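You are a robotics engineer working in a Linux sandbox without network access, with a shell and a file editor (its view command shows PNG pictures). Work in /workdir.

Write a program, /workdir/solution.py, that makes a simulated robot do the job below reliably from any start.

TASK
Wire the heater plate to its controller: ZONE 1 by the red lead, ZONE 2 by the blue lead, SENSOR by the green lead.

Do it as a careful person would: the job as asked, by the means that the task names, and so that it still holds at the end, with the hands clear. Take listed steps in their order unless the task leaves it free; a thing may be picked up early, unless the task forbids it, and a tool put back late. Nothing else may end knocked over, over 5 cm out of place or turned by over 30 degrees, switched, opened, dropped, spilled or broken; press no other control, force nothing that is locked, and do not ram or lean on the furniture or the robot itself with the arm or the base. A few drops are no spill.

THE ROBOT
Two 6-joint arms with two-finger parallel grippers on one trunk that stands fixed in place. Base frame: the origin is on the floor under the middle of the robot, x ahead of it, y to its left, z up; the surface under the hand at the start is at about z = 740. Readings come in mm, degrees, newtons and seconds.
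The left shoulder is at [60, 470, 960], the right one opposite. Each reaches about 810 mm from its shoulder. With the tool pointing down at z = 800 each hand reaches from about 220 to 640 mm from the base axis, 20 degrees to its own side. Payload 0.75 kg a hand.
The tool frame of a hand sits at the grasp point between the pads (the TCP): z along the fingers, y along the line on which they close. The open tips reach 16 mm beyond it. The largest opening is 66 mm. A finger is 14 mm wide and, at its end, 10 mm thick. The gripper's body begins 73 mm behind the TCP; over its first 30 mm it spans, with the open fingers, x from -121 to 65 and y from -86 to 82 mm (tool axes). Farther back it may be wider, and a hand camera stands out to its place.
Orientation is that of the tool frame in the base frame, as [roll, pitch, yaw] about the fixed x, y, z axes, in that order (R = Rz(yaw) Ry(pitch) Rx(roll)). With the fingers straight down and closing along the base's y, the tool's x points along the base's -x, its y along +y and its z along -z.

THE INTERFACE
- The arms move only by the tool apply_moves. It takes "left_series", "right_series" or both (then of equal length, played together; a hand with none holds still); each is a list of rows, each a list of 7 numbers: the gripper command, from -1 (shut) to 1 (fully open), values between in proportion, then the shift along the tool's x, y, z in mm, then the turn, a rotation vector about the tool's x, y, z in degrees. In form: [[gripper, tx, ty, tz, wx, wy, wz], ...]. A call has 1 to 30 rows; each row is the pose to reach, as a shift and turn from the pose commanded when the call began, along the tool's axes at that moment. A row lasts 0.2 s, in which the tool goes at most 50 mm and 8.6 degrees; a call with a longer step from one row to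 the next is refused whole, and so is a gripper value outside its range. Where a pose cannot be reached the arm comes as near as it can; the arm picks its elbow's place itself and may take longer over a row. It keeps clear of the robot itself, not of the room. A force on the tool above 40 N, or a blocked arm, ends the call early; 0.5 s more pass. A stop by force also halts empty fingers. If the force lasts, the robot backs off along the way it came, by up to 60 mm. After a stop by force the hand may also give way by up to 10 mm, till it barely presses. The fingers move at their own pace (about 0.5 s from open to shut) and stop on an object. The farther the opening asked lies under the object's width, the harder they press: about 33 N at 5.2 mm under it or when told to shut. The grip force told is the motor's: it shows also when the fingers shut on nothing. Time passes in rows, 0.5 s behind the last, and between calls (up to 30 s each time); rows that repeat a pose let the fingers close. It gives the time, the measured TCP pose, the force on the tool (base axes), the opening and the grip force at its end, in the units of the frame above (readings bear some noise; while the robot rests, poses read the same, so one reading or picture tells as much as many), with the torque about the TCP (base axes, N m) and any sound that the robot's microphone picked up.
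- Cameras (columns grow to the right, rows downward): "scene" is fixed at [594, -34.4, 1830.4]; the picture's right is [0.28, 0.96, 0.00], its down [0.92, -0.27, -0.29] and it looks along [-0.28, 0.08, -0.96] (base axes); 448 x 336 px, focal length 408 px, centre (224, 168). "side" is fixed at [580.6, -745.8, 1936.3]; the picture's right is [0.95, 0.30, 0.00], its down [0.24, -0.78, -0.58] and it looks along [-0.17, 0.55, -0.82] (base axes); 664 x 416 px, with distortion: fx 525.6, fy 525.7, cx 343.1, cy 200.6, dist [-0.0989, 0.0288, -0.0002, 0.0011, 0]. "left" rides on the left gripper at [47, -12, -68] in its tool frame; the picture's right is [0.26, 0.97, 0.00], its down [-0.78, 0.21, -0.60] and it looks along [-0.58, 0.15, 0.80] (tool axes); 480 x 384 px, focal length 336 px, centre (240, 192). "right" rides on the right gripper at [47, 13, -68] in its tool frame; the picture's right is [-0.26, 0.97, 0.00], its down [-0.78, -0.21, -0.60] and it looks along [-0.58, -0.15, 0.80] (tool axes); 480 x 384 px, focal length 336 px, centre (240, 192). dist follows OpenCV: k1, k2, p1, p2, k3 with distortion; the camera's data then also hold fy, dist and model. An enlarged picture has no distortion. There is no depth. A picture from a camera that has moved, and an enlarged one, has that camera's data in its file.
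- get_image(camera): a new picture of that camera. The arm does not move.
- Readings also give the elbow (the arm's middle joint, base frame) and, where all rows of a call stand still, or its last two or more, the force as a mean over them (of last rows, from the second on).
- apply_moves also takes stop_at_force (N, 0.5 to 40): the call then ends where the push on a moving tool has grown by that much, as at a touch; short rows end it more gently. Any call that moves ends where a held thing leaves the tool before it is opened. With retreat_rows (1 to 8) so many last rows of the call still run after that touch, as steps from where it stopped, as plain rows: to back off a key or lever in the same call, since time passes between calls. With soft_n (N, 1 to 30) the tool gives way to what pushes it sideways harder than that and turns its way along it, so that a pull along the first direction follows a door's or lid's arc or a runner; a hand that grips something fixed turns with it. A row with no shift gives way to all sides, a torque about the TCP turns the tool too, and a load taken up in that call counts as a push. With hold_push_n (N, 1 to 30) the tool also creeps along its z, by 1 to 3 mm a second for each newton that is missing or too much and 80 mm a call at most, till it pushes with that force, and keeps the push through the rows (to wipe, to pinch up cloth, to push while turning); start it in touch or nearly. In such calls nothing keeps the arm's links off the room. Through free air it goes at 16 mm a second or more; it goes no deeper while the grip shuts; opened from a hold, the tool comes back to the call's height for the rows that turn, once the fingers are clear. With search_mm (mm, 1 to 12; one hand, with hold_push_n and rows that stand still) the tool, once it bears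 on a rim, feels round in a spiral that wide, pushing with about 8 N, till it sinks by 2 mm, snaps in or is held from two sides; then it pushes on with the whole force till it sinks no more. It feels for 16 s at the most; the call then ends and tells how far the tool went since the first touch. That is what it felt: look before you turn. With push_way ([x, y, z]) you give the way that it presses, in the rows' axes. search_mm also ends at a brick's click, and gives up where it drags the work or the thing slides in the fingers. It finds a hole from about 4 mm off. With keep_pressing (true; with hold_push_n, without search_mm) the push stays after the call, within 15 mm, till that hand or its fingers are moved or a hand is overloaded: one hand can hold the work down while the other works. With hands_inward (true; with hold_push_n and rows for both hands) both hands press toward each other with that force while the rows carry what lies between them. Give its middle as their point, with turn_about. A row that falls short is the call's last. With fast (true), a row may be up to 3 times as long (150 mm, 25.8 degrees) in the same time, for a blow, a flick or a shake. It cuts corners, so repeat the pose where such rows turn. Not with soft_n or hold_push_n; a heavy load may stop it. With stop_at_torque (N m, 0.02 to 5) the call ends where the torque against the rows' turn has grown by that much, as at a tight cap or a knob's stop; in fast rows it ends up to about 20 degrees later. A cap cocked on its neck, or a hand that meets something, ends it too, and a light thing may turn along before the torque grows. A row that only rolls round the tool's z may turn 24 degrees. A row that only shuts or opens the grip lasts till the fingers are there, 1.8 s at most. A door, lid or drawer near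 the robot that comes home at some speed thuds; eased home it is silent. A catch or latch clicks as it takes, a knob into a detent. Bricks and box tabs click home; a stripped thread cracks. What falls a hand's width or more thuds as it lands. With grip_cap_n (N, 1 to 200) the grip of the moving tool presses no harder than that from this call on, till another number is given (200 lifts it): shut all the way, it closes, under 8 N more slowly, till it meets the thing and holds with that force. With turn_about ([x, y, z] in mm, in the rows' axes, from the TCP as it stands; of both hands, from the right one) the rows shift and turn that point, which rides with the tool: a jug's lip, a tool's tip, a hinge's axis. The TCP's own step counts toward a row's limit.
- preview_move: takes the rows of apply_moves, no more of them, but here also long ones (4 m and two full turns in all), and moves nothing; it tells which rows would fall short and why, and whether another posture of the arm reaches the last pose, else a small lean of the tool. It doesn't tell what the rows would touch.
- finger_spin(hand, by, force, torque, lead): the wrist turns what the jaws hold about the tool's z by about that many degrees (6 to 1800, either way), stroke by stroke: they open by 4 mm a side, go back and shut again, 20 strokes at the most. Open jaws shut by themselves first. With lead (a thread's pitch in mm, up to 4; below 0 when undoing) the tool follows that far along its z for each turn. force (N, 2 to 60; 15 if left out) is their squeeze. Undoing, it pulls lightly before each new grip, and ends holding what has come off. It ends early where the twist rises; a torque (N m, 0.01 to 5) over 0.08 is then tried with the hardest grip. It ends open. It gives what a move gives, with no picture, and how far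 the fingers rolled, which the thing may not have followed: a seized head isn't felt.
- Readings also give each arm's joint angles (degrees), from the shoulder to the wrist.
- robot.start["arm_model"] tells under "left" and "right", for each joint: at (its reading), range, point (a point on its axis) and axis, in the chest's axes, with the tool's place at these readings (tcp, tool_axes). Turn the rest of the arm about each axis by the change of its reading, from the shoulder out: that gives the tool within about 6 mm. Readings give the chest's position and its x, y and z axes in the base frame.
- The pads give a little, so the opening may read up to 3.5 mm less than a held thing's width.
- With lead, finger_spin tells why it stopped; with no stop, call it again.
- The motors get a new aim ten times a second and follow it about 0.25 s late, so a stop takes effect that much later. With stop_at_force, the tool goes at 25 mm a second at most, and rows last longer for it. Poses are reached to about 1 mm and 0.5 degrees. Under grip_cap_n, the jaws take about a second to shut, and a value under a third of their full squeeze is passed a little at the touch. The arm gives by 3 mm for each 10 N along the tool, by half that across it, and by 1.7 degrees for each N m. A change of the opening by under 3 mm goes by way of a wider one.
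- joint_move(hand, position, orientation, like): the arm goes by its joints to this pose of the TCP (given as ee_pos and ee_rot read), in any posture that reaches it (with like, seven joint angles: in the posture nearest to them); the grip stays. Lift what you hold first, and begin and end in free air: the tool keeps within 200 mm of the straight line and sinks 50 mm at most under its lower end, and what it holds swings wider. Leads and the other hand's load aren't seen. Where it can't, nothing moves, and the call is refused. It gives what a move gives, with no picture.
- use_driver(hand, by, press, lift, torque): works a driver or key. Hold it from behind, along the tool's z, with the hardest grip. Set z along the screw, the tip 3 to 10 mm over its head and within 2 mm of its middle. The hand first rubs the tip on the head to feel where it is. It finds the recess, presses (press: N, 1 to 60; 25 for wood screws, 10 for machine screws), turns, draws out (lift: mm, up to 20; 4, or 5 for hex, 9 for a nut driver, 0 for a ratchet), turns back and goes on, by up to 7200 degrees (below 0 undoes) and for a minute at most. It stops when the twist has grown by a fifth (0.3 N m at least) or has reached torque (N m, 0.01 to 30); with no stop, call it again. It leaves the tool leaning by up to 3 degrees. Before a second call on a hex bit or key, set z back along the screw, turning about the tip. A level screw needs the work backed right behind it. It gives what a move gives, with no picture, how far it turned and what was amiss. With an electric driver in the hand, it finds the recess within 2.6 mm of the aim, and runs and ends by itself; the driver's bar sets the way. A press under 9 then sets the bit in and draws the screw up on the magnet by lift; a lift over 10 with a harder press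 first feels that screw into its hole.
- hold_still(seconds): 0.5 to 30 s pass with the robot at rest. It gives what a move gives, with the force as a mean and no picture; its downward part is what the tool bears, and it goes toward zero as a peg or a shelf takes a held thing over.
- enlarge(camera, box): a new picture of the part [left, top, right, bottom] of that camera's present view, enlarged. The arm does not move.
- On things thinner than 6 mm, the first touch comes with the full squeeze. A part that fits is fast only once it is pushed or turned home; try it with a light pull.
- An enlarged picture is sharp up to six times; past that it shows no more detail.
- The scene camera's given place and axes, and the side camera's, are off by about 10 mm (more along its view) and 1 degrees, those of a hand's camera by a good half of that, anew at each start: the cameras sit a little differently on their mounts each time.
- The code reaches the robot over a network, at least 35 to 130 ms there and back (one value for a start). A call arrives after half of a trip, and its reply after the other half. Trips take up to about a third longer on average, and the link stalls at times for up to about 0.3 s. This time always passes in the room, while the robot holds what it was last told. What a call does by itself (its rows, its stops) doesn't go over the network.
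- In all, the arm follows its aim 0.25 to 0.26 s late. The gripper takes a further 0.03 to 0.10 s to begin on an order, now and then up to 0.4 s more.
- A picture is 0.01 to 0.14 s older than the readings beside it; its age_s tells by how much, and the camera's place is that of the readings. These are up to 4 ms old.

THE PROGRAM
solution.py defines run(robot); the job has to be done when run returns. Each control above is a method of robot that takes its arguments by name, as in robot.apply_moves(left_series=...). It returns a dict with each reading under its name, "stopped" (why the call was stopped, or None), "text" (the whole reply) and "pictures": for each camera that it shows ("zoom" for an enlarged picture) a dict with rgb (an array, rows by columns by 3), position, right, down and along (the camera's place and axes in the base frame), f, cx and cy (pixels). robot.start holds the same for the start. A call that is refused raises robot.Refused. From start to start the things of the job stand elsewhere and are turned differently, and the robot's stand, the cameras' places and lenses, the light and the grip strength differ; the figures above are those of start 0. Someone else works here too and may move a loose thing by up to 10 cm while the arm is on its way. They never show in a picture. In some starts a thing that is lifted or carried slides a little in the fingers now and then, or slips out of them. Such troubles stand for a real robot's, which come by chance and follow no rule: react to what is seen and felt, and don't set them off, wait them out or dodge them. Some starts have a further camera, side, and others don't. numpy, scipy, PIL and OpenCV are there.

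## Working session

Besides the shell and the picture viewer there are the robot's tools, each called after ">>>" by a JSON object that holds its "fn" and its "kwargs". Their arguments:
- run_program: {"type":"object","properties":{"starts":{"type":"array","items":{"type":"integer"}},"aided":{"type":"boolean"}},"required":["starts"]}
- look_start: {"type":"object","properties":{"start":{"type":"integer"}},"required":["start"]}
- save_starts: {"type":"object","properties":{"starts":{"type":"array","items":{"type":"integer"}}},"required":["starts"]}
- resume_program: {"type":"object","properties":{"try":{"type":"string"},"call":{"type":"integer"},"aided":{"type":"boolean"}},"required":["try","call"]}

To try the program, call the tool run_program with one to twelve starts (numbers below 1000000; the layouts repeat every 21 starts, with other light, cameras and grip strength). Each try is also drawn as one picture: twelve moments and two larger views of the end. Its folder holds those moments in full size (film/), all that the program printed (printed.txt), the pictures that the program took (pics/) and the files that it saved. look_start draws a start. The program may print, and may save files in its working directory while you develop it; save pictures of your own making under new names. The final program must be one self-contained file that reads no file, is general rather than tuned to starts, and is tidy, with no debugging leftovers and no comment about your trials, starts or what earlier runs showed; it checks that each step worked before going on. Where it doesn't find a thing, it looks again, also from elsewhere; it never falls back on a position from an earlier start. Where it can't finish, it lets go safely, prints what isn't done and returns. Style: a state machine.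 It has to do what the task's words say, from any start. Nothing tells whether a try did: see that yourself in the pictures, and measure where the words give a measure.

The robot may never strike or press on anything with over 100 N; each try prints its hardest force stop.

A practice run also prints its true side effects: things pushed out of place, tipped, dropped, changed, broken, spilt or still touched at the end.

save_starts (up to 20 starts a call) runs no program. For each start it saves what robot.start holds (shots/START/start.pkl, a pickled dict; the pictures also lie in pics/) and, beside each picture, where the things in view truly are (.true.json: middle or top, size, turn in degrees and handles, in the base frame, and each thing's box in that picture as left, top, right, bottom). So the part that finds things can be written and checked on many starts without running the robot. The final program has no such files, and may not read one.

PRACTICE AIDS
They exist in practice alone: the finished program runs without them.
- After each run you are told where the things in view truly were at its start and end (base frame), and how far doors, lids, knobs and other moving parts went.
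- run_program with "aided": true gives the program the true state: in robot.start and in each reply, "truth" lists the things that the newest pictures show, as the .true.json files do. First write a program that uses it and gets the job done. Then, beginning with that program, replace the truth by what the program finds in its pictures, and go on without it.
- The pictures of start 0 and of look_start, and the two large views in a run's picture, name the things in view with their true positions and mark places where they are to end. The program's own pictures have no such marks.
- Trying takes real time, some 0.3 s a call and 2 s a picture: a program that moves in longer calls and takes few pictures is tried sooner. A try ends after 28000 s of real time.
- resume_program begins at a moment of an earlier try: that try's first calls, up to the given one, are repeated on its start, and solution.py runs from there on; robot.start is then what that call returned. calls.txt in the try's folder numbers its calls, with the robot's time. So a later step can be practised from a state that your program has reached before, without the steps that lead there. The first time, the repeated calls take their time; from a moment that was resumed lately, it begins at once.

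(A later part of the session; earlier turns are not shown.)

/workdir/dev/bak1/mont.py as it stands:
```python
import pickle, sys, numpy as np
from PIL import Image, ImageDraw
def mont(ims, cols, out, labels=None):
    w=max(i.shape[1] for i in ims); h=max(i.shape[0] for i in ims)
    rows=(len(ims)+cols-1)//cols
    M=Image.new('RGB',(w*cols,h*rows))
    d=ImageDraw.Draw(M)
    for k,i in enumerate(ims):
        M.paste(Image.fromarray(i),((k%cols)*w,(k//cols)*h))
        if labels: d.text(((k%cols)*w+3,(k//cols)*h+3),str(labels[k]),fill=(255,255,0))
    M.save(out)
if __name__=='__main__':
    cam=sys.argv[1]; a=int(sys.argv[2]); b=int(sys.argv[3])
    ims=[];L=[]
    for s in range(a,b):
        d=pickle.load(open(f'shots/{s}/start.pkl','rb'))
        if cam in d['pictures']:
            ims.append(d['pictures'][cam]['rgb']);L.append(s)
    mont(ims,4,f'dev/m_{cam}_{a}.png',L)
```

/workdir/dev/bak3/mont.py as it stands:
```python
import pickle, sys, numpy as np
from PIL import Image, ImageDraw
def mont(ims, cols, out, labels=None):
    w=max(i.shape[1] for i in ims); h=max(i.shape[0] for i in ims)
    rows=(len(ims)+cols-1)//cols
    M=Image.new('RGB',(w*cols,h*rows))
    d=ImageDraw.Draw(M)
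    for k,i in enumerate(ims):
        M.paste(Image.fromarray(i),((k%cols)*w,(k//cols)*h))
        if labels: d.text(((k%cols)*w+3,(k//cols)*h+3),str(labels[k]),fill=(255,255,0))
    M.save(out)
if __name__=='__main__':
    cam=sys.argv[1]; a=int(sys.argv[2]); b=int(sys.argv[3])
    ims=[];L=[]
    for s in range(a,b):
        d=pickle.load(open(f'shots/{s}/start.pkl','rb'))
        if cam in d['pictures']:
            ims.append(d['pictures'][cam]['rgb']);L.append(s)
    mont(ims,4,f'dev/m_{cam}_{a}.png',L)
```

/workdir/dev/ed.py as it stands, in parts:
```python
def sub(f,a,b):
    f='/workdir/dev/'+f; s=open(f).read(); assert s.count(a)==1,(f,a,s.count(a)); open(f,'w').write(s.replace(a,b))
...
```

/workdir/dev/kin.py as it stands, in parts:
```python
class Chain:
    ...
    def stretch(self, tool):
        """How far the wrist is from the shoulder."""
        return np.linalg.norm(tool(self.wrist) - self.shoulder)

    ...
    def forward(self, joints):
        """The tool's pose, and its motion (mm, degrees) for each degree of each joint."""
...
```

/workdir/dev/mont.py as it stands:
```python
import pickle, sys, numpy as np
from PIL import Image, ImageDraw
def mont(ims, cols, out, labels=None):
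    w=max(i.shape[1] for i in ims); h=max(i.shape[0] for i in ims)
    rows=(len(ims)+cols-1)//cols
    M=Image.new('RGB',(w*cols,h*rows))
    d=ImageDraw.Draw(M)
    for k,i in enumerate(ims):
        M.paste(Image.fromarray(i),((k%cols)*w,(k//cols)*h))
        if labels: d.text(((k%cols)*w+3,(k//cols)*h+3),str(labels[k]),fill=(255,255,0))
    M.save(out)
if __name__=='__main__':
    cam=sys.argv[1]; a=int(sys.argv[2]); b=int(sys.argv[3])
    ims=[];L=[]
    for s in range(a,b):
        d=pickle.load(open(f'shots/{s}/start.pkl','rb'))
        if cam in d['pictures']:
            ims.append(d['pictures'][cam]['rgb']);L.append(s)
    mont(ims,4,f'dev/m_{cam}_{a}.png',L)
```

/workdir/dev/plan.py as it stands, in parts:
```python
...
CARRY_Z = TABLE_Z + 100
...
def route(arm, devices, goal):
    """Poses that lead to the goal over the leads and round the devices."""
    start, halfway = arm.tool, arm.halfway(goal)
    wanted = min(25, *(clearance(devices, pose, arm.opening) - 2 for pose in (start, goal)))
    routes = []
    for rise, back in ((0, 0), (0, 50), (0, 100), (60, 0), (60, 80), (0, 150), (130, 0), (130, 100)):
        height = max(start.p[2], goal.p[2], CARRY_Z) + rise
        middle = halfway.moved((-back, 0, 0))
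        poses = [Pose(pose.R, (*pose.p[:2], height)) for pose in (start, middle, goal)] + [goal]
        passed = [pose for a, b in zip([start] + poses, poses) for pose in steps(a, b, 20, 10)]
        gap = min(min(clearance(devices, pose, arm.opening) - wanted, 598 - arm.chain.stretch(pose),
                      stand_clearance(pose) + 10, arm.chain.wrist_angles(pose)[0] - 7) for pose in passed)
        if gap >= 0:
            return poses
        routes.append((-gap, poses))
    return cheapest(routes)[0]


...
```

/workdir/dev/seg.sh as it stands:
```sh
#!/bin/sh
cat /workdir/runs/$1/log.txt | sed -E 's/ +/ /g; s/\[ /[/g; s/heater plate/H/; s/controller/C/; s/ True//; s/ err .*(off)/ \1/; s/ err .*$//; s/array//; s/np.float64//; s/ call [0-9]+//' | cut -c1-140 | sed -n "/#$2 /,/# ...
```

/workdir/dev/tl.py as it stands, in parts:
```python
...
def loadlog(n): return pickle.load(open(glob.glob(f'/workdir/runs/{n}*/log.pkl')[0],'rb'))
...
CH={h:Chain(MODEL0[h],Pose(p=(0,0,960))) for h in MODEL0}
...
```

```bash
cd /workdir/dev; python3 an.py 021; cat plug.py kin.py
```

```text
021_start15 
  [blue C ASIDE #14] h(L 22 0 0 0) SET_DOWN@19 FIND_LEAD@23 DRAW@23 
  [red C #34] h(L 28 0 0 0) push snap FIND_LEAD@43 F40:pinch RECOVER@43 F40:recover RECOVER@43 F40:recover RECOVER@43 F40:recover RECOVER@43 
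  [red H #52] h(R 34 0 0 0) push snap FIND_LEAD@67 DRAW@67 
  [blue H #78] h(R 34 0 0 0) push snap FIND_LEAD@88 DRAW@88 
  [blue C #99] h(L 22 0 0 0) push snap FIND_LEAD@112 DRAW@112 
  [green C #123] h(L 22 0 12 0) push snap FIND_LEAD@132 DRAW@132 
  [green H #143] h(R 28 0 0 0) push snap
021_start17 
  [blue C ASIDE #12] h(L 22 0 0 0) SET_DOWN@17 FIND_LEAD@21 DRAW@21 
  [red C #32] h(L 22 0 12 0) push snap FIND_LEAD@42 DRAW@42 
  [red H #53] h(R 34 0 0 0) push snap 
  [green H ASIDE #68] h(L 28 16 0 0) SET_DOWN@73 FIND_LEAD@77 DRAW@77 
  [blue H #88] h(R 16 0 0 0) push snap FIND_LEAD@98 DRAW@98 
  [blue C #109] h(L 16 0 0 0) F40:grip W34.0 push snap FIND_LEAD@124 DRAW@124 FIND_LEAD@134 DRAW@134 
  [green C #145] h(L 28 0 0 0) THUD SLIP:carry RECOVER@150 h(L 28 0 0 0) held?grip@160 RECOVER@160 SLIP:recover RECOVER@160 h(L 28 0 0 0) push snap 
  [green H #175] h(R 22 0 0 0) push snap
021_start22 FIND_LEAD@11 RECOVER@11 
  [red C #22] h(L 16 0 -12 180) plug?hover@23 h(L 10 0 -12 180) plug?descend@26 h(L 16 0 -12 180) plug?hover@28 FIND_LEAD@29 DRAW@29 FIND_LEAD@39 DRAW@39 h(L 28 0 0 0) push snap 
  [red H #60] h(R 28 0 0 0) push snap FIND_LEAD@73 DRAW@73 
  [blue C #84] h(L 28 0 0 0) push snap FIND_LEAD@94 DRAW@94 
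  [blue H #105] h(R 22 0 0 0) push snap FIND_LEAD@118 RECOVER@118 
  [green C #129] h(L 22 0 12 0) push snap FIND_LEAD@139 
  [green H #149] h(R 16 0 -12 0) push snap
021_start3 
  [blue C ASIDE #16] h(L 34 0 0 0) SET_DOWN@21 FIND_LEAD@25 DRAW@25 FIND_LEAD@35 DRAW@35 
  [red H #46] h(R 28 0 0 0) push snap 
  [red C #56] h(L 22 0 0 0) push snap FIND_LEAD@69 DRAW@69 
  [blue H #80] h(R 34 0 0 0) push snap FIND_LEAD@92 DRAW@92 
  [blue C #103] h(L 22 0 0 0) push snap FIND_LEAD@116 DRAW@116 
  [green H #127] h(R 28 0 0 0) push snap FIND_LEAD@137 
  [green C #147] h(L 10 0 12 0) SET_DOWN@152 h(L 22 0 0 0) push snap


# A plug's frame lies in the front of its barrel, with x toward the pin. Outlines are (x, radius).
PLUG_RADIUS = 9.5
PIN_LENGTH = 12.0
LYING_Z = TABLE_Z + PLUG_RADIUS
BARREL = ((0, 8.8), (-0.8, 9.5), (-28, 9.5), (-32, 7.0))
BOOT = ((-32, 4.9), (-44, 3.9))
PIN = ((0, 5.0), (PIN_LENGTH, 5.0))
MIDDLE = np.array([-16.0, 0, 0])
BOOT_END = np.array([BOOT[1][0], 0, 0])
TINTS = {"red": (1, -1.35, 0), "blue": (0, -0.9, 1), "green": (-0.6, 1, -0.45)}


def rings(outline, count=48):
    angle = np.linspace(0, 2 * np.pi, count, endpoint=False)
    return np.concatenate([np.c_[np.full(count, x), r * np.cos(angle), r * np.sin(angle)] for x, r in outline])


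def tint(view, colour):
    """How much of a lead's colour each pixel has."""
    return np.maximum(view.rgb @ np.array(TINTS[colour], np.float32), 0)


def colour_mask(view, colour):
    return tint(view, colour) > 0.24 * view.rgb.max(2) + 4


def lead_mask(view, but=None):
    """Where leads and their plugs are in the picture, but for those of one colour."""
    return grown(np.any([colour_mask(view, colour) for colour in TINTS if colour != but], 0), 2)


def silhouette(view, pose, outline, count):
    """Model points spread evenly round a turned body's outline, and their image normals."""
    points = rings(outline)
    pixels = view.project(pose(points))
    order = cv2.convexHull(pixels.astype(np.float32), returnPoints=False)[:, 0]
    order = np.r_[order, order[0]]
    points, pixels = points[order], pixels[order]
    way = np.r_[0, np.cumsum(np.linalg.norm(np.diff(pixels, axis=0), axis=1))]
    at = (np.arange(count) + 0.5) / count * way[-1]
    piece = np.searchsorted(way, at) - 1
    share = ((at - way[piece]) / (way[piece + 1] - way[piece]))[:, None]
    along = unit(pixels[piece + 1] - pixels[piece])
    normals = np.c_[along[:, 1], -along[:, 0]]
    normals *= np.sign(((pixels[piece] - pixels.mean(0)) * normals).sum(1))[:, None]
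    return points[piece] + (points[piece + 1] - points[piece]) * share, normals


def boot_seam(view, pose, count):
    """The arc where the dark boot meets the barrel, as seen from behind, with normals toward the boot."""
    eye = pose.inv()(view.pose.p)
    angle = np.arctan2(eye[2], eye[1]) + np.radians(np.linspace(-85, 85, count))
    radial = np.c_[0 * angle, np.cos(angle), np.sin(angle)]
    points = np.array([BOOT[0][0], 0, 0]) + BOOT[0][1] * radial
    tangents = np.cross([1, 0, 0], radial)
    return points, image_normals(view, pose(points), tangents @ pose.R.T, -radial @ pose.R.T)[1]


def fit_plug(view, colour, guess, covariance, reaches):
    """A plug's pose from its barrel's outline, with the share of that outline that agrees."""
    image, mask = tint(view, colour), colour_mask(view, colour).astype(np.float32)
    others, counts = lead_mask(view, colour), []

    def edges(pose, points, normals, reach, hidden):
        pixels = view.project(pose(points))
        offsets, strength = edge_offsets(image, pixels, normals, reach, -1)
        found = pixels + offsets[:, None] * normals
        good = view.sees(found, hidden | others) & (strength > 4)
        good &= (sample(mask, found - 2.5 * normals) > 0.5) & (sample(mask, found + 3.5 * normals) < 0.5)
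        counts.append(len(points) - 0.6 * (view.sees(pixels) & ~view.sees(pixels, others)).sum())
        return view, points[good], normals[good], found[good]

    def match(pose, reach):
        counts.clear()
        behind = pose.inv()(view.pose.p)[0] - BOOT[0][0]
        covered = np.zeros(image.shape, np.uint8)
        fill_hull(covered, view.project(pose(rings(BOOT if behind < 16 else PIN, 16))))
        yield edges(pose, *silhouette(view, pose, BARREL, 100), reach, view.hidden | grown(covered, 2))
        if behind < -0.5 * view.depth(pose.p) and view.depth(pose.p) < 0.6 * view.f:
            yield edges(pose, *boot_seam(view, pose, 24), reach, view.hidden)

    pose, _, agreeing = fit_pose(guess, match, guess, covariance, reaches)
    return pose, agreeing / sum(counts)


def track_plug(view, colour, guess, covariance):
    """The pose of a plug that is within some millimetres of the guess, or None."""
    reaches = np.maximum(np.array([6, 4, 2, 1, 0]) * view.f / view.depth(guess.p), 2)
    pose, quality = fit_plug(view, colour, guess, covariance, reaches)
    return pose if quality > 0.3 else None


def find_plugs(view, colour, way=(0, 0, 0)):
    """The poses of the plugs of one colour that lie in full view; in doubt, they point along way."""
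    mask = colour_mask(view, colour)
    mask |= lead_mask(view, colour) & ~grown(~grown(mask, 9), 9)
    gap = cv2.distanceTransform(np.pad(mask, 1).astype(np.uint8), cv2.DIST_L2, 5)[1:-1, 1:-1]
    grid = np.stack(np.meshgrid(np.arange(mask.shape[1]), np.arange(mask.shape[0])), -1)
    ground = view.on_level(grid, LYING_Z)
    scale = view.f / view.depth(ground)
    thick = np.where((gap > 2.5) & (scale > 0.4), gap / scale, 0)
    colourful = mask.astype(np.float32)
    found = []
    for _ in range(5):
        row, col = np.unravel_index(thick.argmax(), thick.shape)
        if thick[row, col] < 5.0:
            break
        middle, size = ground[row, col], scale[row, col]
        thick[np.linalg.norm(grid - [col, row], axis=-1) < 24 * size] = 0
        if view.hidden[row, col]:
            continue
        guess = best_plug_guess(view, colourful, middle, way)
        pose = track_plug(view, colour, guess, variances(60, 60, 0.05 * view.depth(middle), 4, 4, 30))
        if pose and view.sees(view.project(pose([(8, 0, 0), (-40, 0, 0)]))).all():
            found.append(pose)
    return found


def best_plug_guess(view, colourful, middle, way):
    """The level pose near a coloured blob that best explains barrel, boot and lead."""
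    barrel = np.array([(x, y, 0) for x in (-3, -9, -16, -23, -28) for y in (-6, 0, 6)], float)
    beside = np.array([(x, y, 0) for x in (-5, -14, -24) for y in (-15, 15)] + [(8, 0, 0), (16, 0, 0)], float)
    boot = np.array([(x, 0, 0) for x in (-38, -40.5, -43)], float)
    lead = np.array([(x, 0, -0.5) for x in (-50, -54)], float)
    poses = [level(middle, yaw) @ Pose(p=(16 + shift, 0, 0))
             for yaw in range(0, 360, 8) for shift in (-8, -4, 0, 4, 8)]

    def at(points):
        return view.project(np.array([pose(points) for pose in poses]))

    around = np.median(sample(view.grey, at(beside)))
    dark = np.clip(2 - 3 * view.rgb.max(2) / (around + 1), 0, 1) * ~view.hidden
    score = (2 * sample(colourful, at(barrel)).mean(1) - sample(colourful, at(beside)).mean(1)
             + sample(dark, at(boot)).mean(1) + 0.4 * sample(colourful, at(lead)).mean(1))
    return poses[np.argmax(score + [0.3 * pose.R[:, 0] @ way for pose in poses])]


def crossing_lead(view, plug, colour):
    """The colour of a lead that is where the fingers would take the plug, and its side of the plug; or None."""
    zone = np.zeros(view.grey.shape, np.uint8)
    fill_hull(zone, view.project(plug(np.r_[rings(BARREL, 12), list(itertools.product((-22, -6), (-17, 17), [-6]))])))
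    found = {other: np.argwhere(colour_mask(view, other) & (zone > 0) & ~view.hidden) for other in TINTS if other != colour}
    other = max(found, key=lambda other: len(found[other]))
    if len(found[other]) < 0.05 * zone.sum():
        return None
    place = view.on_level(found[other].mean(0)[::-1], plug.p[2] + 15)
    return other, np.sign(plug.inv()(place)[1])


def find_lead_pieces(view, colour):
    """Level poses along a lead, either way round, wherever it runs straight and clear of plugs and other leads."""
    own, others = (view.on_level(np.argwhere(mask & ~view.hidden)[:, ::-1], TABLE_Z)[:, :2]
                   for mask in (colour_mask(view, colour), lead_mask(view, colour)))
    own, pieces = np.unique(own.round(), axis=0), []
    for seed in 20 * np.unique((own[np.abs(own).max(1) < 800] / 20).round(), axis=0):
        near = own[np.linalg.norm(own - seed, axis=1) < 30]
        if len(near) < 20 or np.any(np.linalg.norm(others - near.mean(0), axis=1) < 28):
            continue
        (across, along), ((_, dx), (_, dy)) = np.linalg.eigh(np.cov(near.T))
        if across < 3.3 ** 2 and along > 13 ** 2:
            pieces += [level((*near.mean(0), LYING_Z), np.degrees(np.arctan2(dy, dx)) + half) for half in (0, 180)]
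    return pieces


class Chain:
    """An arm's kinematics, from the robot's own model of it and the offsets found in its joints' readings."""

    def __init__(self, model, chest):
        self.used = [i for i, axis in enumerate(model["axis"]) if np.linalg.norm(axis) > 0.5]
        self.rest = np.array(model["at"])[self.used]
        self.offsets = np.zeros(len(self.used))
        self.limits = np.array(model["range"])[self.used]
        self.points = chest(np.array(model["point"])[self.used])
        self.axes = unit(np.array(model["axis"])[self.used]) @ chest.R.T
        axes = Rotation.from_matrix(np.array(model["tool_axes"]).T).as_matrix()
        self.tool = chest @ Pose(axes, model["tcp"])
        self.shoulder = self.points[1]
        self.wrist = self.tool.inv()(self.points[4])
        self.upper_arm, self.forearm = np.linalg.norm(np.diff(self.points[[1, 2, 4]], axis=0), axis=1)

    def nudge(self, change):
        self.offsets += change

    def as_read(self, joints):
        """The tool's pose as the robot reads it."""
        return self.forward(joints - self.offsets)[0]

    def stretch(self, tool):
        """How far the wrist is from the shoulder."""
        return np.linalg.norm(tool(self.wrist) - self.shoulder)

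    def wrist_angles(self, tool):
        """By how many degrees the wrist is bent, and the forearm rolled, with the elbow up."""
        along, stretch = unit(tool(self.wrist) - self.shoulder), self.stretch(tool)
        under = unit(along * along[2] - UP)
        dip = np.arccos(np.clip((stretch ** 2 + self.forearm ** 2 - self.upper_arm ** 2) / (2 * stretch * self.forearm), -1, 1))
        a, b, aside = np.array([along, under, np.cross(along, under)]) @ tool.R[:, 2]
        ahead, inward = a * np.cos(dip) + b * np.sin(dip), b * np.cos(dip) - a * np.sin(dip)
        bend, roll = np.degrees([np.arccos(np.clip(ahead, -1, 1)), np.arctan2(abs(aside), inward)])
        return bend - max(self.offsets[4], 0), roll

    def forward(self, joints):
        """The tool's pose, and its motion (mm, degrees) for each degree of each joint."""
        carried, points, axes = Pose(), [], []
        for point, axis, angle in zip(self.points, self.axes, joints + self.offsets - self.rest):
            points.append(carried(point))
            axes.append(carried.R @ axis)
            R = turn(axis * angle)
            carried = carried @ Pose(R, point - R @ point)
        tool = carried @ self.tool
        return tool, np.r_[np.radians(np.cross(axes, tool.p - np.array(points))).T, np.array(axes).T]

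    def inverse(self, target, joints):
        """Joint angles near the given ones that reach the target, and by how much they miss it."""
        scale = np.array([1, 1, 1, 4, 4, 4.0])
        for _ in range(25):
            tool, jacobian = self.forward(joints)
            miss = tool.way_to(target) * scale
            if np.linalg.norm(miss) < 0.02:
                break
            jacobian = jacobian * scale[:, None]
            step = np.linalg.solve(jacobian.T @ jacobian + 0.02 * np.eye(6), jacobian.T @ miss)
            joints = np.clip(joints + step * min(1, 20 / np.abs(step).max()), *self.limits.T)
        return joints, np.linalg.norm(miss)
```

```bash
cd /workdir/dev; ./seg.sh 021_start15 36 52
```

```text
 #36 plug [370. 398.7 749.5] y75.3 t-0.1 miss [-10.2 -0.7 30.8] T[372. 400. 749.] y76 t0
 #37 plug [369.5 399. 749.4] y75.3 t-0.4 miss [0.3 0.1 11.9] T[372. 400. 749.] y76 t0
 #38 plug [369.6 398.7 750. ] y75.3 t-0.5 miss [0.3 -0.5 0.3] T[372. 400. 749.] y76 t0
 width 17.8
 #39 held 17.8 [0.2 0.4 -0.3] [-0. -0.1 0.1] q0.67 T[372. 400. 793.] y76 t0
CARRY 227s
 #40 held 17.8 [-0.1 0.3 -0.1] [-0. -0.2 0.3] q0.77 T[517. 274. 860.] y-16 t-1
 #40 face 85/102 [561.2 191.8 784.5] -17.0
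ALIGN 232s 0 D412 [25.1 19.5 106.4 -9.2 25.8 15.9]
 #41 held 17.8 [-0.4 0.4 0. ] [-0. -0.1 0.4] q0.79 T[535. 271. 784.] y-17 t0
 #41 face 35/36 [561.2 191.8 784.5] -17.0 off [-20.3 -0.6 -0.8]
 #42 held 17.8 [-0.4 0.3 0.1] [-0. -0.2 0.3] q0.79 T[549. 266. 785.] y-16 t0
 #42 face 40/45 [561.2 191.8 784.5] -17.0 off [-5.2 -0.8 0. ]
PUSH 238s
 off [2. -0.4 0.7] F [-15.9 1.4 5.3] 17.8 T[556. 265. 785.] y-16 t-1
 off [4.6 0.1 0.6] F [-17.7 2.3 5. ] 17.8 T[558. 264. 785.] y-16 t-1
 off [6.1 -0.1 0.2] F [-23.4 1.4 8.2] 17.8 T[560. 264. 785.] y-16 t-1
 off [7. -0.1 0.5] F [-23.3 0.5 9.4] 17.8 T[560. 264. 785.] y-16 t-1
 off [8.8 0.3 0.5] F [-23.2 1. 8.7] 17.8 T[562. 263. 785.] y-16 t-1
 heard snap 
 off [11.2 -0.1 0.1] F [-28.9 2.3 7.2] 17.8 T[564. 263. 785.] y-16 t-1
 off [10.9 -0.4 -0.1] F [5.3 0.2 3. ] 17.8 T[564. 263. 785.] y-16 t0
 #43 face 63/64 [561.4 191.6 784.5] -17.0
 #43 socket red [0. 0.1 0.1] q0.72 T[564. 263. 785.] y-16 t0
FORCED ('red', 'H')
FIND_LEAD 246s
PINCH 263s
 haul red right [28 0 0 0] [468.5 -104.3 749.5] y-37.3 t0.0 [-80.3 -12.9 10.4] opening 66.0 tool [278.2 -122.7 1094.6]
 heard None stopped in row 19 (right hand): the force on the tool passed its limit at 40 N (the readin
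RECOVER 285s
 heard None stopped in row 4 (right hand): the force on the tool passed its limit at 40 N (the reading
RECOVER 287s
 heard None stopped in row 3 (right hand): the force on the tool passed its limit at 40 N (the reading
RECOVER 289s
 heard None stopped in row 1 (right hand): the force on the tool passed its limit at 40 N (the reading
RECOVER 293s
SURVEY 296s
 #48 loose {'r': [(534, -144, -28)], 'b': [(460, -355, -30)], 'g': [(333, -260, -48)]}
 #49 loose {'b': [(459, -358, -31)]}
 #50 loose {'b': [(320, 176, 56)], 'g': [(330, 305, 50)]}
 #51 loose {'b': [(320, 174, 57), (305, 150, -122)], 'g': [(331, 305, 51)]}
 #52 loose {'r': [(536, -148, -28)]}
```

```bash
cd /workdir/dev; cat tl.py | head -30; python3 - <<'E'
from tl import *
L=loadlog('021_start15')
on=False
for k,h,d in L:
    if k=='pic':
        if d['n'] in range(44,50): print('pic',d['n'],h,d['state'],d['tool'][1],[ (t['name'],t['centre']) for t in d['truth'] if 'heater' in t['name'] or 'plate' in t['name']])
        on = 46<=d['n']<49
    elif on or d['state'] in('pinch','recover') and 260<d['t']<300:
        print(k,h,d['state'],d['t'],d['q0'],d['q'],d['ee'],d['F'],(d['stopped'] or '')[:300])
E
```

```text
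# offline helpers
import pickle, sys, glob, json
sys.path.insert(0,'/workdir/dev')
for f in ('geo','hand','plug','face','kin'):
    try: exec(compile(open(f'/workdir/dev/{f}.py').read(),f'/workdir/dev/{f}.py','exec'))
    except FileNotFoundError: pass
from mont import mont
np.set_printoptions(precision=2, suppress=True, linewidth=200)
def campose(P):
    R=np.array([P['right'],P['down'],P['along']]).T
    return Pose(Rotation.from_matrix(R).as_matrix(),P['position'])
def toolpose(st,h): return Pose(Rotation.from_euler('xyz',st[h+'_ee_rot'],degrees=True).as_matrix(),st[h+'_ee_pos'])
def loadlog(n): return pickle.load(open(glob.glob(f'/workdir/runs/{n}*/log.pkl')[0],'rb'))
def dots(im,px,c,s=1):
    for p in px:
        if abs(p).max()<3000: cv2.circle(im,tuple(int(v) for v in np.round(((p+.5)*s-.5)*16)),12,c,-1,cv2.LINE_AA,4)
def draw_plug(im,v,pose,s=1):
    for o,c in ((BARREL,(255,255,0)),(BOOT,(0,255,255)),(PIN,(255,0,255))):
        dots(im,v.project(pose(silhouette(v,pose,o,50)[0])),c,s)
MODEL0=json.loads([l for l in open('/workdir/runs/003_start0/printed.txt') if l.startswith('{"left"')][0])
CH={h:Chain(MODEL0[h],Pose(p=(0,0,960))) for h in MODEL0}
def joints(r,h): return np.delete(np.array(r[h+'_joint angles']),2)
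pic 44 left find_lead [ 319.3   360.67 1092.  ] []
pic 45 left find_lead [ 275.34  121.09 1091.83] []
pic 46 right find_lead [ 320.42 -360.22 1094.46] []
move right find_lead 263.1 [ 16.9  -2.1  87.5  12.1 111.4  21.3] [ 49.5  19.2  58.6  20.6 111.8  56.3] [277.3, -114.2, 1102.0] [-5.2, -7.6, -4.8] 
pic 47 right find_lead [ 278.24 -122.73 1094.59] []
move right pinch 284.8 [ 49.6  19.3  58.2  20.5 111.7  56.3] [ 58.2  63.8  15.3 -31.9 120.1  72.4] [410.4, -75.9, 932.6] [-11.0, -21.4, -2.9] stopped in row 19 (right hand): the force on the tool passed its limit at 40 N (the readings are from after the stop); the commanded pose is now the measured one
move right recover 285.6 [ 58.2  63.8  15.3 -31.9 120.1  72.4] [ 58.2  63.1  18.5 -30.9 118.7  74.1] [409.1, -77.2, 923.2] [7.9, 13.7, -0.8] 
move right recover 287.0 [ 58.2  63.1  18.5 -30.9 118.7  74.1] [ 58.5  61.6  19.  -31.6 118.6  72.7] [408.5, -75.5, 936.6] [3.8, 7.0, 2.6] stopped in row 4 (right hand): the force on the tool passed its limit at 40 N (the readings are from after the stop); the commanded pose is now the measured one
move right recover 287.8 [ 58.5  61.6  19.  -31.6 118.6  72.7] [ 58.4  61.6  19.3 -31.6 118.5  72.7] [409.7, -76.2, 935.4] [3.8, 8.0, 3.1] 
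move right recover 289.1 [ 58.4  61.6  19.3 -31.6 118.5  72.7] [ 58.4  65.   13.5 -33.2 121.3  69. ] [410.2, -77.6, 930.6] [-0.1, -2.2, -1.4] stopped in row 3 (right hand): the force on the tool passed its limit at 40 N (the readings are from after the stop); the commanded pose is now the measured one
move right recover 293.2 [ 58.4  65.   13.5 -33.2 121.3  69. ] [ 58.4  62.8  17.7 -34.4 119.2  66.8] [414.8, -80.7, 934.8] [1.0, 1.0, -0.9] stopped in row 1 (right hand): the force on the tool passed its limit at 40 N (the readings are from after the stop); the commanded pose is now the measured one
move right recover 294.0 [ 58.4  62.8  17.7 -34.4 119.2  66.8] [ 58.4  60.9  22.7 -33.4 116.8  68.7] [414.5, -81.8, 929.9] [13.3, 21.7, -0.2] 
move right recover 295.7 [ 58.4  60.9  22.7 -33.4 116.8  68.7] [ 60.3  55.7  20.7 -34.8 118.7  65.7] [400.6, -73.5, 987.9] [-7.7, -16.8, -4.1] 
move right survey 299.4 [ 60.3  55.7  20.7 -34.8 118.7  65.7] [ 49.1  18.8  59.9  21.3 110.5  56.1] [279.2, -113.7, 1099.4] [12.5, 13.8, 7.7] 
pic 48 right survey [ 279.22 -122.99 1091.76] []
move right survey 303.1 [ 49.   18.7  60.   21.3 110.5  56.1] [ 16.5  -2.   88.1  12.2 110.8  19.8] [327.9, -349.3, 1095.1] [11.6, 4.4, 6.2] 
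pic 49 right survey [ 321.5  -361.52 1090.87] []
```

```bash
cd /workdir/dev; python3 - <<'E'
from tl import *
import glob,os
c=CH['right']; print(c.upper_arm,c.forearm,c.limits)
for q3 in (5,10,13,15,20,25,30,35,40):
    q=np.array([58,63,q3,-31,120,72.]); print(q3, round(c.stretch(c.forward(q)[0]),1))
for r in sorted(glob.glob('/workdir/runs/01[6789]*')+glob.glob('/workdir/runs/02*')):
    try: L=pickle.load(open(r+'/log.pkl','rb'))
    except Exception: continue
    mn=min((d['q'][2] for k,h,d in L if k=='move'))
    st=[(d['state'],round(d['q'][2]),round(d['q'][4])) for k,h,d in L if k=='move' and d['stopped'] and 'force' in d['stopped']]
    print(os.path.basename(r),mn,st)
E
```

```text
305.83613259391046 300.0393807485944 [[-175.  175.]
 [-104.   70.]
 [   2.  178.]
 [-175.  175.]
 [-105.  126.]
 [-175.  175.]]
5 605.0
10 605.8
13 605.8
15 605.5
20 604.1
25 601.5
30 597.8
35 592.9
40 586.9
016_start1 53.5 []
016_start3 56.4 [('carry', 101, 61)]
016_start4 59.1 [('carry', 74, 67), ('carry', 78, 64)]
016_start5 49.1 [('push', 59, 20)]
016_start6 49.3 []
016_start7 58.6 []
017_start12 49.0 [('push', 50, 28)]
017_start16 53.0 [('push', 98, 28), ('push', 97, 29), ('push', 97, 29), ('push', 96, 31)]
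017_start17 49.8 []
017_start18 56.5 []
017_start20 56.7 []
017_start3 55.6 [('push', 72, 18), ('push', 66, 27)]
017_start4 28.5 [('descend', 78, 79), ('descend', 91, 62), ('descend', 90, 62), ('descend', 91, 61), ('descend', 91, 61), ('descend', 90, 63), ('descend', 90, 62)]
017_start5 48.1 []
018_start10 55.8 []
018_start11 46.9 [('push', 53, 22), ('push', 52, 23), ('push', 47, 26), ('push', 63, 25)]
018_start13 49.9 []
018_start14 16.6 []
018_start15 47.1 []
018_start17 54.1 []
018_start19 56.8 []
018_start4 55.0 [('grip', 94, 58)]
018_start8 55.1 []
018_start9 56.5 [('descend', 111, 58), ('descend', 119, 48), ('descend', 124, 37), ('descend', 128, 28), ('descend', 110, 57), ('descend', 104, 63), ('descend', 114, 49), ('descend', 114, 48), ('descend', 117, 48), ('descend', 112, 47), ('descend', 143, 26), ('descend', 139, 34)]
019_start11 48.8 [('push', 49, 23)]
019_start19 57.8 []
019_start21 55.6 []
019_start22 21.6 []
019_start23 57.8 []
019_start24 56.1 []
019_start25 56.5 []
019_start26 37.4 [('descend', 114, 36)]
019_start27 52.7 []
019_start36 39.7 []
019_start38 53.0 []
019_start9 56.1 []
020_start22 12.3 [('pinch', 79, 59), ('pinch', 74, 66), ('pinch', 76, 63), ('pinch', 74, 66), ('pinch', 76, 62)]
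020_start26 15.7 []
020_start3 17.0 [('set_down', 83, 13)]
020_start8 57.3 []
021_start15 13.5 [('pinch', 15, 120), ('recover', 19, 119), ('recover', 14, 121), ('recover', 18, 119)]
021_start17 47.2 []
021_start22 13.5 []
021_start3 55.6 []
```

```bash
cd /workdir/dev; mkdir -p bak4; cp geo.py hand.py plug.py face.py kin.py arm.py world.py plan.py main.py dbg.py bak4/; python3 - <<'E'
from ed import *
sub('plan.py','''    routes = []
    for rise, back in ((0, 0), (0, 50), (0, 100), (60, 0), (60, 80), (0, 150), (130, 0), (130, 100)):
        height = max(start.p[2], goal.p[2], CARRY_Z) + rise
''','''    low, high = np.maximum(sorted((start.p[2], goal.p[2])), CARRY_Z)
    routes = []
    for height, back in ((high, 0), (high, 50), (high, 100), (low, 0), (low, 80), (high + 60, 0), (high + 60, 80),
                         (high, 150), (high + 130, 0), (high + 130, 100)):
''')
E
sh build.sh dbg.py; cat face.py
```

```text
# A face's frame lies in its middle socket, with x into the device, y to the left and z up.
SOCKET_Z = TABLE_Z + 44.5
SOCKET_PITCH = 63.0
SOCKETS = np.array([(0, SOCKET_PITCH, 0), (0, 0, 0), (0, -SOCKET_PITCH, 0)])
DISC_RADIUS, RIM_RADIUS = 11.7, 14.35


class FaceModel:
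    """The printed front of a device: its edges, and the look of one socket."""

    def __init__(self, dark, bottom, top):
        self.dark = dark
        parts = []
        angle = np.linspace(0, 2 * np.pi, 40, endpoint=False)
        radial = np.c_[0 * angle, np.cos(angle), np.sin(angle)]
        round_way = np.c_[0 * angle, -np.sin(angle), np.cos(angle)]

        def add(points, tangents, outward, polarity):
            parts.append((points, tangents, np.broadcast_to(outward, points.shape), np.full(len(points), polarity)))

        for socket in SOCKETS:
            add(socket + DISC_RADIUS * radial, round_way, radial, 1)
            if dark:
                add(socket + RIM_RADIUS * radial, round_way, radial, -1)
                continue
            for side in (-1, 1):
                add(*line_points(socket + (0, side * 25.3, 43), socket + (0, side * 25.3, 64), 5), (0, side, 0), 1)
            for z, side in ((39.9, -1), (67.1, 1)):
                add(*line_points(socket + (0, -22, z), socket + (0, 22, z), 7), (0, 0, side), 1)
        for side in (-1, 1):
            add(*line_points((0, side * 99.8, bottom + 6), (0, side * 99.8, top - 6), 12), (0, side, 0), 0)
        add(*line_points((0, -92, bottom), (0, 92, bottom), 24), (0, 0, -1), 1 if dark else -1)
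        self.points, self.tangents, self.outward, self.polarity = (np.concatenate(x) for x in zip(*parts))

        radius = np.hypot(*np.meshgrid(np.arange(-18, 19), np.arange(-18, 19)))
        shades = (0, 1, 0.1) if dark else (0, 0.7, 1)
        look = np.select([radius < DISC_RADIUS, radius < RIM_RADIUS], shades[:2], shades[2])
        self.socket_look = cv2.GaussianBlur(look.astype(np.float32), (0, 0), 1.2)


def face_edges(view, model, pose):
    return image_normals(view, pose(model.points), model.tangents @ pose.R.T, model.outward @ pose.R.T)


def fit_face(view, model, guess, prior, covariance, reaches, noise=1.0):
    """A face's pose, its covariance, and how many of the edge points in view agree, of how many."""
    hidden = view.hidden | lead_mask(view)

    def match(pose, reach):
        pixels, normals = face_edges(view, model, pose)
        offsets, strength = edge_offsets(view.grey, pixels, normals, reach, model.polarity)
        found = pixels + offsets[:, None] * normals
        good = view.sees(pixels, hidden) & view.sees(found, hidden) & (strength > 2 + 0.06 * sample(view.grey, found))
        yield view, model.points[good], normals[good], found[good]

    pose, covariance, agreeing = fit_pose(guess, match, prior, covariance, reaches, noise)
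    return pose, covariance, agreeing, view.sees(view.project(pose(model.points)), hidden).sum()


def track_face(view, model, prior, covariance):
    """As fit_face, for a face that is known to about a centimetre."""
    hidden = view.hidden | lead_mask(view)
    blurred = cv2.GaussianBlur(np.log(view.grey + 10), (0, 0), 1.5)
    _, normals = face_edges(view, model, prior)
    span = np.linspace(-3, 3, 21) * np.sqrt(np.trace(covariance[:3, :3]) / 3).clip(1.5, 5)
    shifts = np.array(list(itertools.product(span, span, [0]))) @ view.pose.R.T
    pixels = view.project(prior(model.points) + shifts[:, None])
    step = (sample(blurred, pixels + 2.5 * normals) - sample(blurred, pixels - 2.5 * normals)) * model.polarity
    guess = prior.moved(shifts[(np.clip(step, -0.5, 0.5) * view.sees(pixels, hidden)).sum(1).argmax()])
    return fit_face(view, model, guess, prior, covariance, (6, 4, 3, 2), noise=2.5)


def flatten(view, pose, ys, zs):
    """The picture as it lies on the plane x = 0 of pose, seen from the front, and where it is in view."""
    y, z = np.meshgrid(ys, zs)
    world = pose(np.stack([0 * y, y, z], -1))
    pixels = view.project(world).astype(np.float32)
    image = cv2.remap(view.grey, pixels, None, cv2.INTER_LINEAR, borderMode=cv2.BORDER_REPLICATE)
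    return image, view.sees(pixels) & (view.depth(world) > 30)


def socket_candidates(view, model):
    """Places that look like a socket, as (likeness, place, yaw), best first."""
    found = []
    for yaw, distance in itertools.product((-30, -15, 0, 15, 30), 110 * 1.11 ** np.arange(17)):
        plane = level((*view.pose.p[:2], SOCKET_Z), yaw) @ Pose(p=(distance, 0, 0))
        ys = np.arange(0.9 * distance + 20, -0.9 * distance - 20, -1.0)
        zs = np.arange(32 + 0.12 * distance, -32 - 0.12 * distance, -1.0)
        image, seen = flatten(view, plane, ys, zs)
        likeness = cv2.matchTemplate(image, model.socket_look, cv2.TM_CCOEFF_NORMED)
        contrast = cv2.matchTemplate(image, model.socket_look, cv2.TM_CCOEFF)
        likeness *= seen[18:-18, 18:-18] & (contrast > 800)
        peaks = (likeness > 0.5) & (likeness == cv2.dilate(likeness, np.ones((15, 15))))
        for row, col in zip(*np.nonzero(peaks)):
            found.append((likeness[row, col], plane((0, ys[col + 18], zs[row + 18])), yaw))
    distinct = []
    for candidate in sorted(found, key=lambda c: -c[0]):
        pixel = view.project(candidate[1])
        if all(np.linalg.norm(pixel - view.project(c[1])) > 12 for c in distinct):
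            distinct.append(candidate)
    return distinct[:8]


def pose_from_sockets(view, start, slots, pixels):
    """A nearly upright face whose sockets of these slots lie at these pixels."""
    def match(pose, reach):
        for normal in np.eye(2):
            yield view, SOCKETS[slots], np.tile(normal, (len(slots), 1)), pixels

    return fit_pose(start, match, start, variances(15, 15, 15, 3, 3, 15), (40, 20, 6))[0]


def find_face(view, model):
    """The pose of the face, wherever it is in the view, or None."""
    candidates = socket_candidates(view, model)
    guesses = []
    for (_, place, yaw), slot in itertools.product(candidates[:4], range(3)):
        start = level(place, yaw) @ Pose(p=-SOCKETS[slot])
        slots, pixels = [slot], [view.project(place)]
        for other in set(range(3)) - {slot}:
            expected = view.project(start(SOCKETS[other]))
            misses = [np.linalg.norm(view.project(c[1]) - expected) for c in candidates]
            if min(misses) < 0.4 * np.linalg.norm(expected - pixels[0]) / abs(other - slot):
                slots.append(other)
                pixels.append(view.project(candidates[np.argmin(misses)][1]))
        guesses.append(pose_from_sockets(view, start, slots, np.array(pixels)))
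    best, most = None, 0
    for guess in guesses:
        size = view.f / view.depth(guess.p)
        prior = level((*guess.p[:2], SOCKET_Z), guess.yaw)
        reaches = np.maximum(np.array([5, 4, 3, 2, 1, 0]) * size, 2)
        pose, _, agreeing, seen = fit_face(view, model, guess, prior, variances(40, 40, 20, 4, 4, 20), reaches)
        if agreeing > max(most, 70, 0.6 * seen) and pose.R[2, 2] > np.cos(np.radians(12)):
            best, most = pose, agreeing
    return best


GLYPH_WIDTHS = {"Z": 61, "O": 78, "N": 72, "E": 67, "S": 67, "R": 72, " ": 28, "1": 56, "2": 56}


def lettering(text):
    """A word in bold capitals, light on dark."""
    cells = []
    for letter in text:
        cell = np.zeros((72, GLYPH_WIDTHS[letter]), np.float32)
        if letter != " ":
            ink = cv2.putText(np.zeros((160, 160), np.uint8), letter, (20, 130), cv2.FONT_HERSHEY_SIMPLEX, 4, 255, 14)
            x, y, width, height = cv2.boundingRect(ink)
            drawn = cell[:, 5:-18] if letter == "1" else cell[:, 5:-5]
            drawn[:] = cv2.resize(ink[y:y + height, x:x + width], drawn.shape[::-1], interpolation=cv2.INTER_AREA)
        if letter == "1":
            cell[-11:, 6:-3] = 255
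        cells.append(cell)
    return np.pad(np.hstack(cells), ((14, 14), (0, 0)))


def read_labels(view, model, face, labels):
    """The socket that bears each label, or None if the print isn't clear."""
    looks = [[cv2.GaussianBlur(cv2.resize(word, size, interpolation=cv2.INTER_AREA), (0, 0), 1.2)
              for size in itertools.product(range(121, 140, 3), (30, 35))] for word in map(lettering, labels)]
    likeness = np.zeros((len(labels), len(SOCKETS)))
    for slot, socket in enumerate(SOCKETS):
        image, seen = flatten(view, face @ Pose(p=socket), np.arange(31, -31, -0.4), np.arange(36, 15, -0.4))
        if seen.mean() > 0.9:
            image = image if model.dark else -image
            likeness[:, slot] = [max(cv2.matchTemplate(image, look, cv2.TM_CCOEFF_NORMED).max() for look in sizes)
                                 for sizes in looks]
    rows = np.arange(len(labels))
    second, best = sorted(itertools.permutations(rows), key=lambda slots: likeness[rows, slots].sum())[-2:]
    margin = likeness[rows, best].sum() - likeness[rows, second].sum()
    return SOCKETS[list(best)] if likeness[rows, best].min() > 0.55 and margin > 0.04 else None
```

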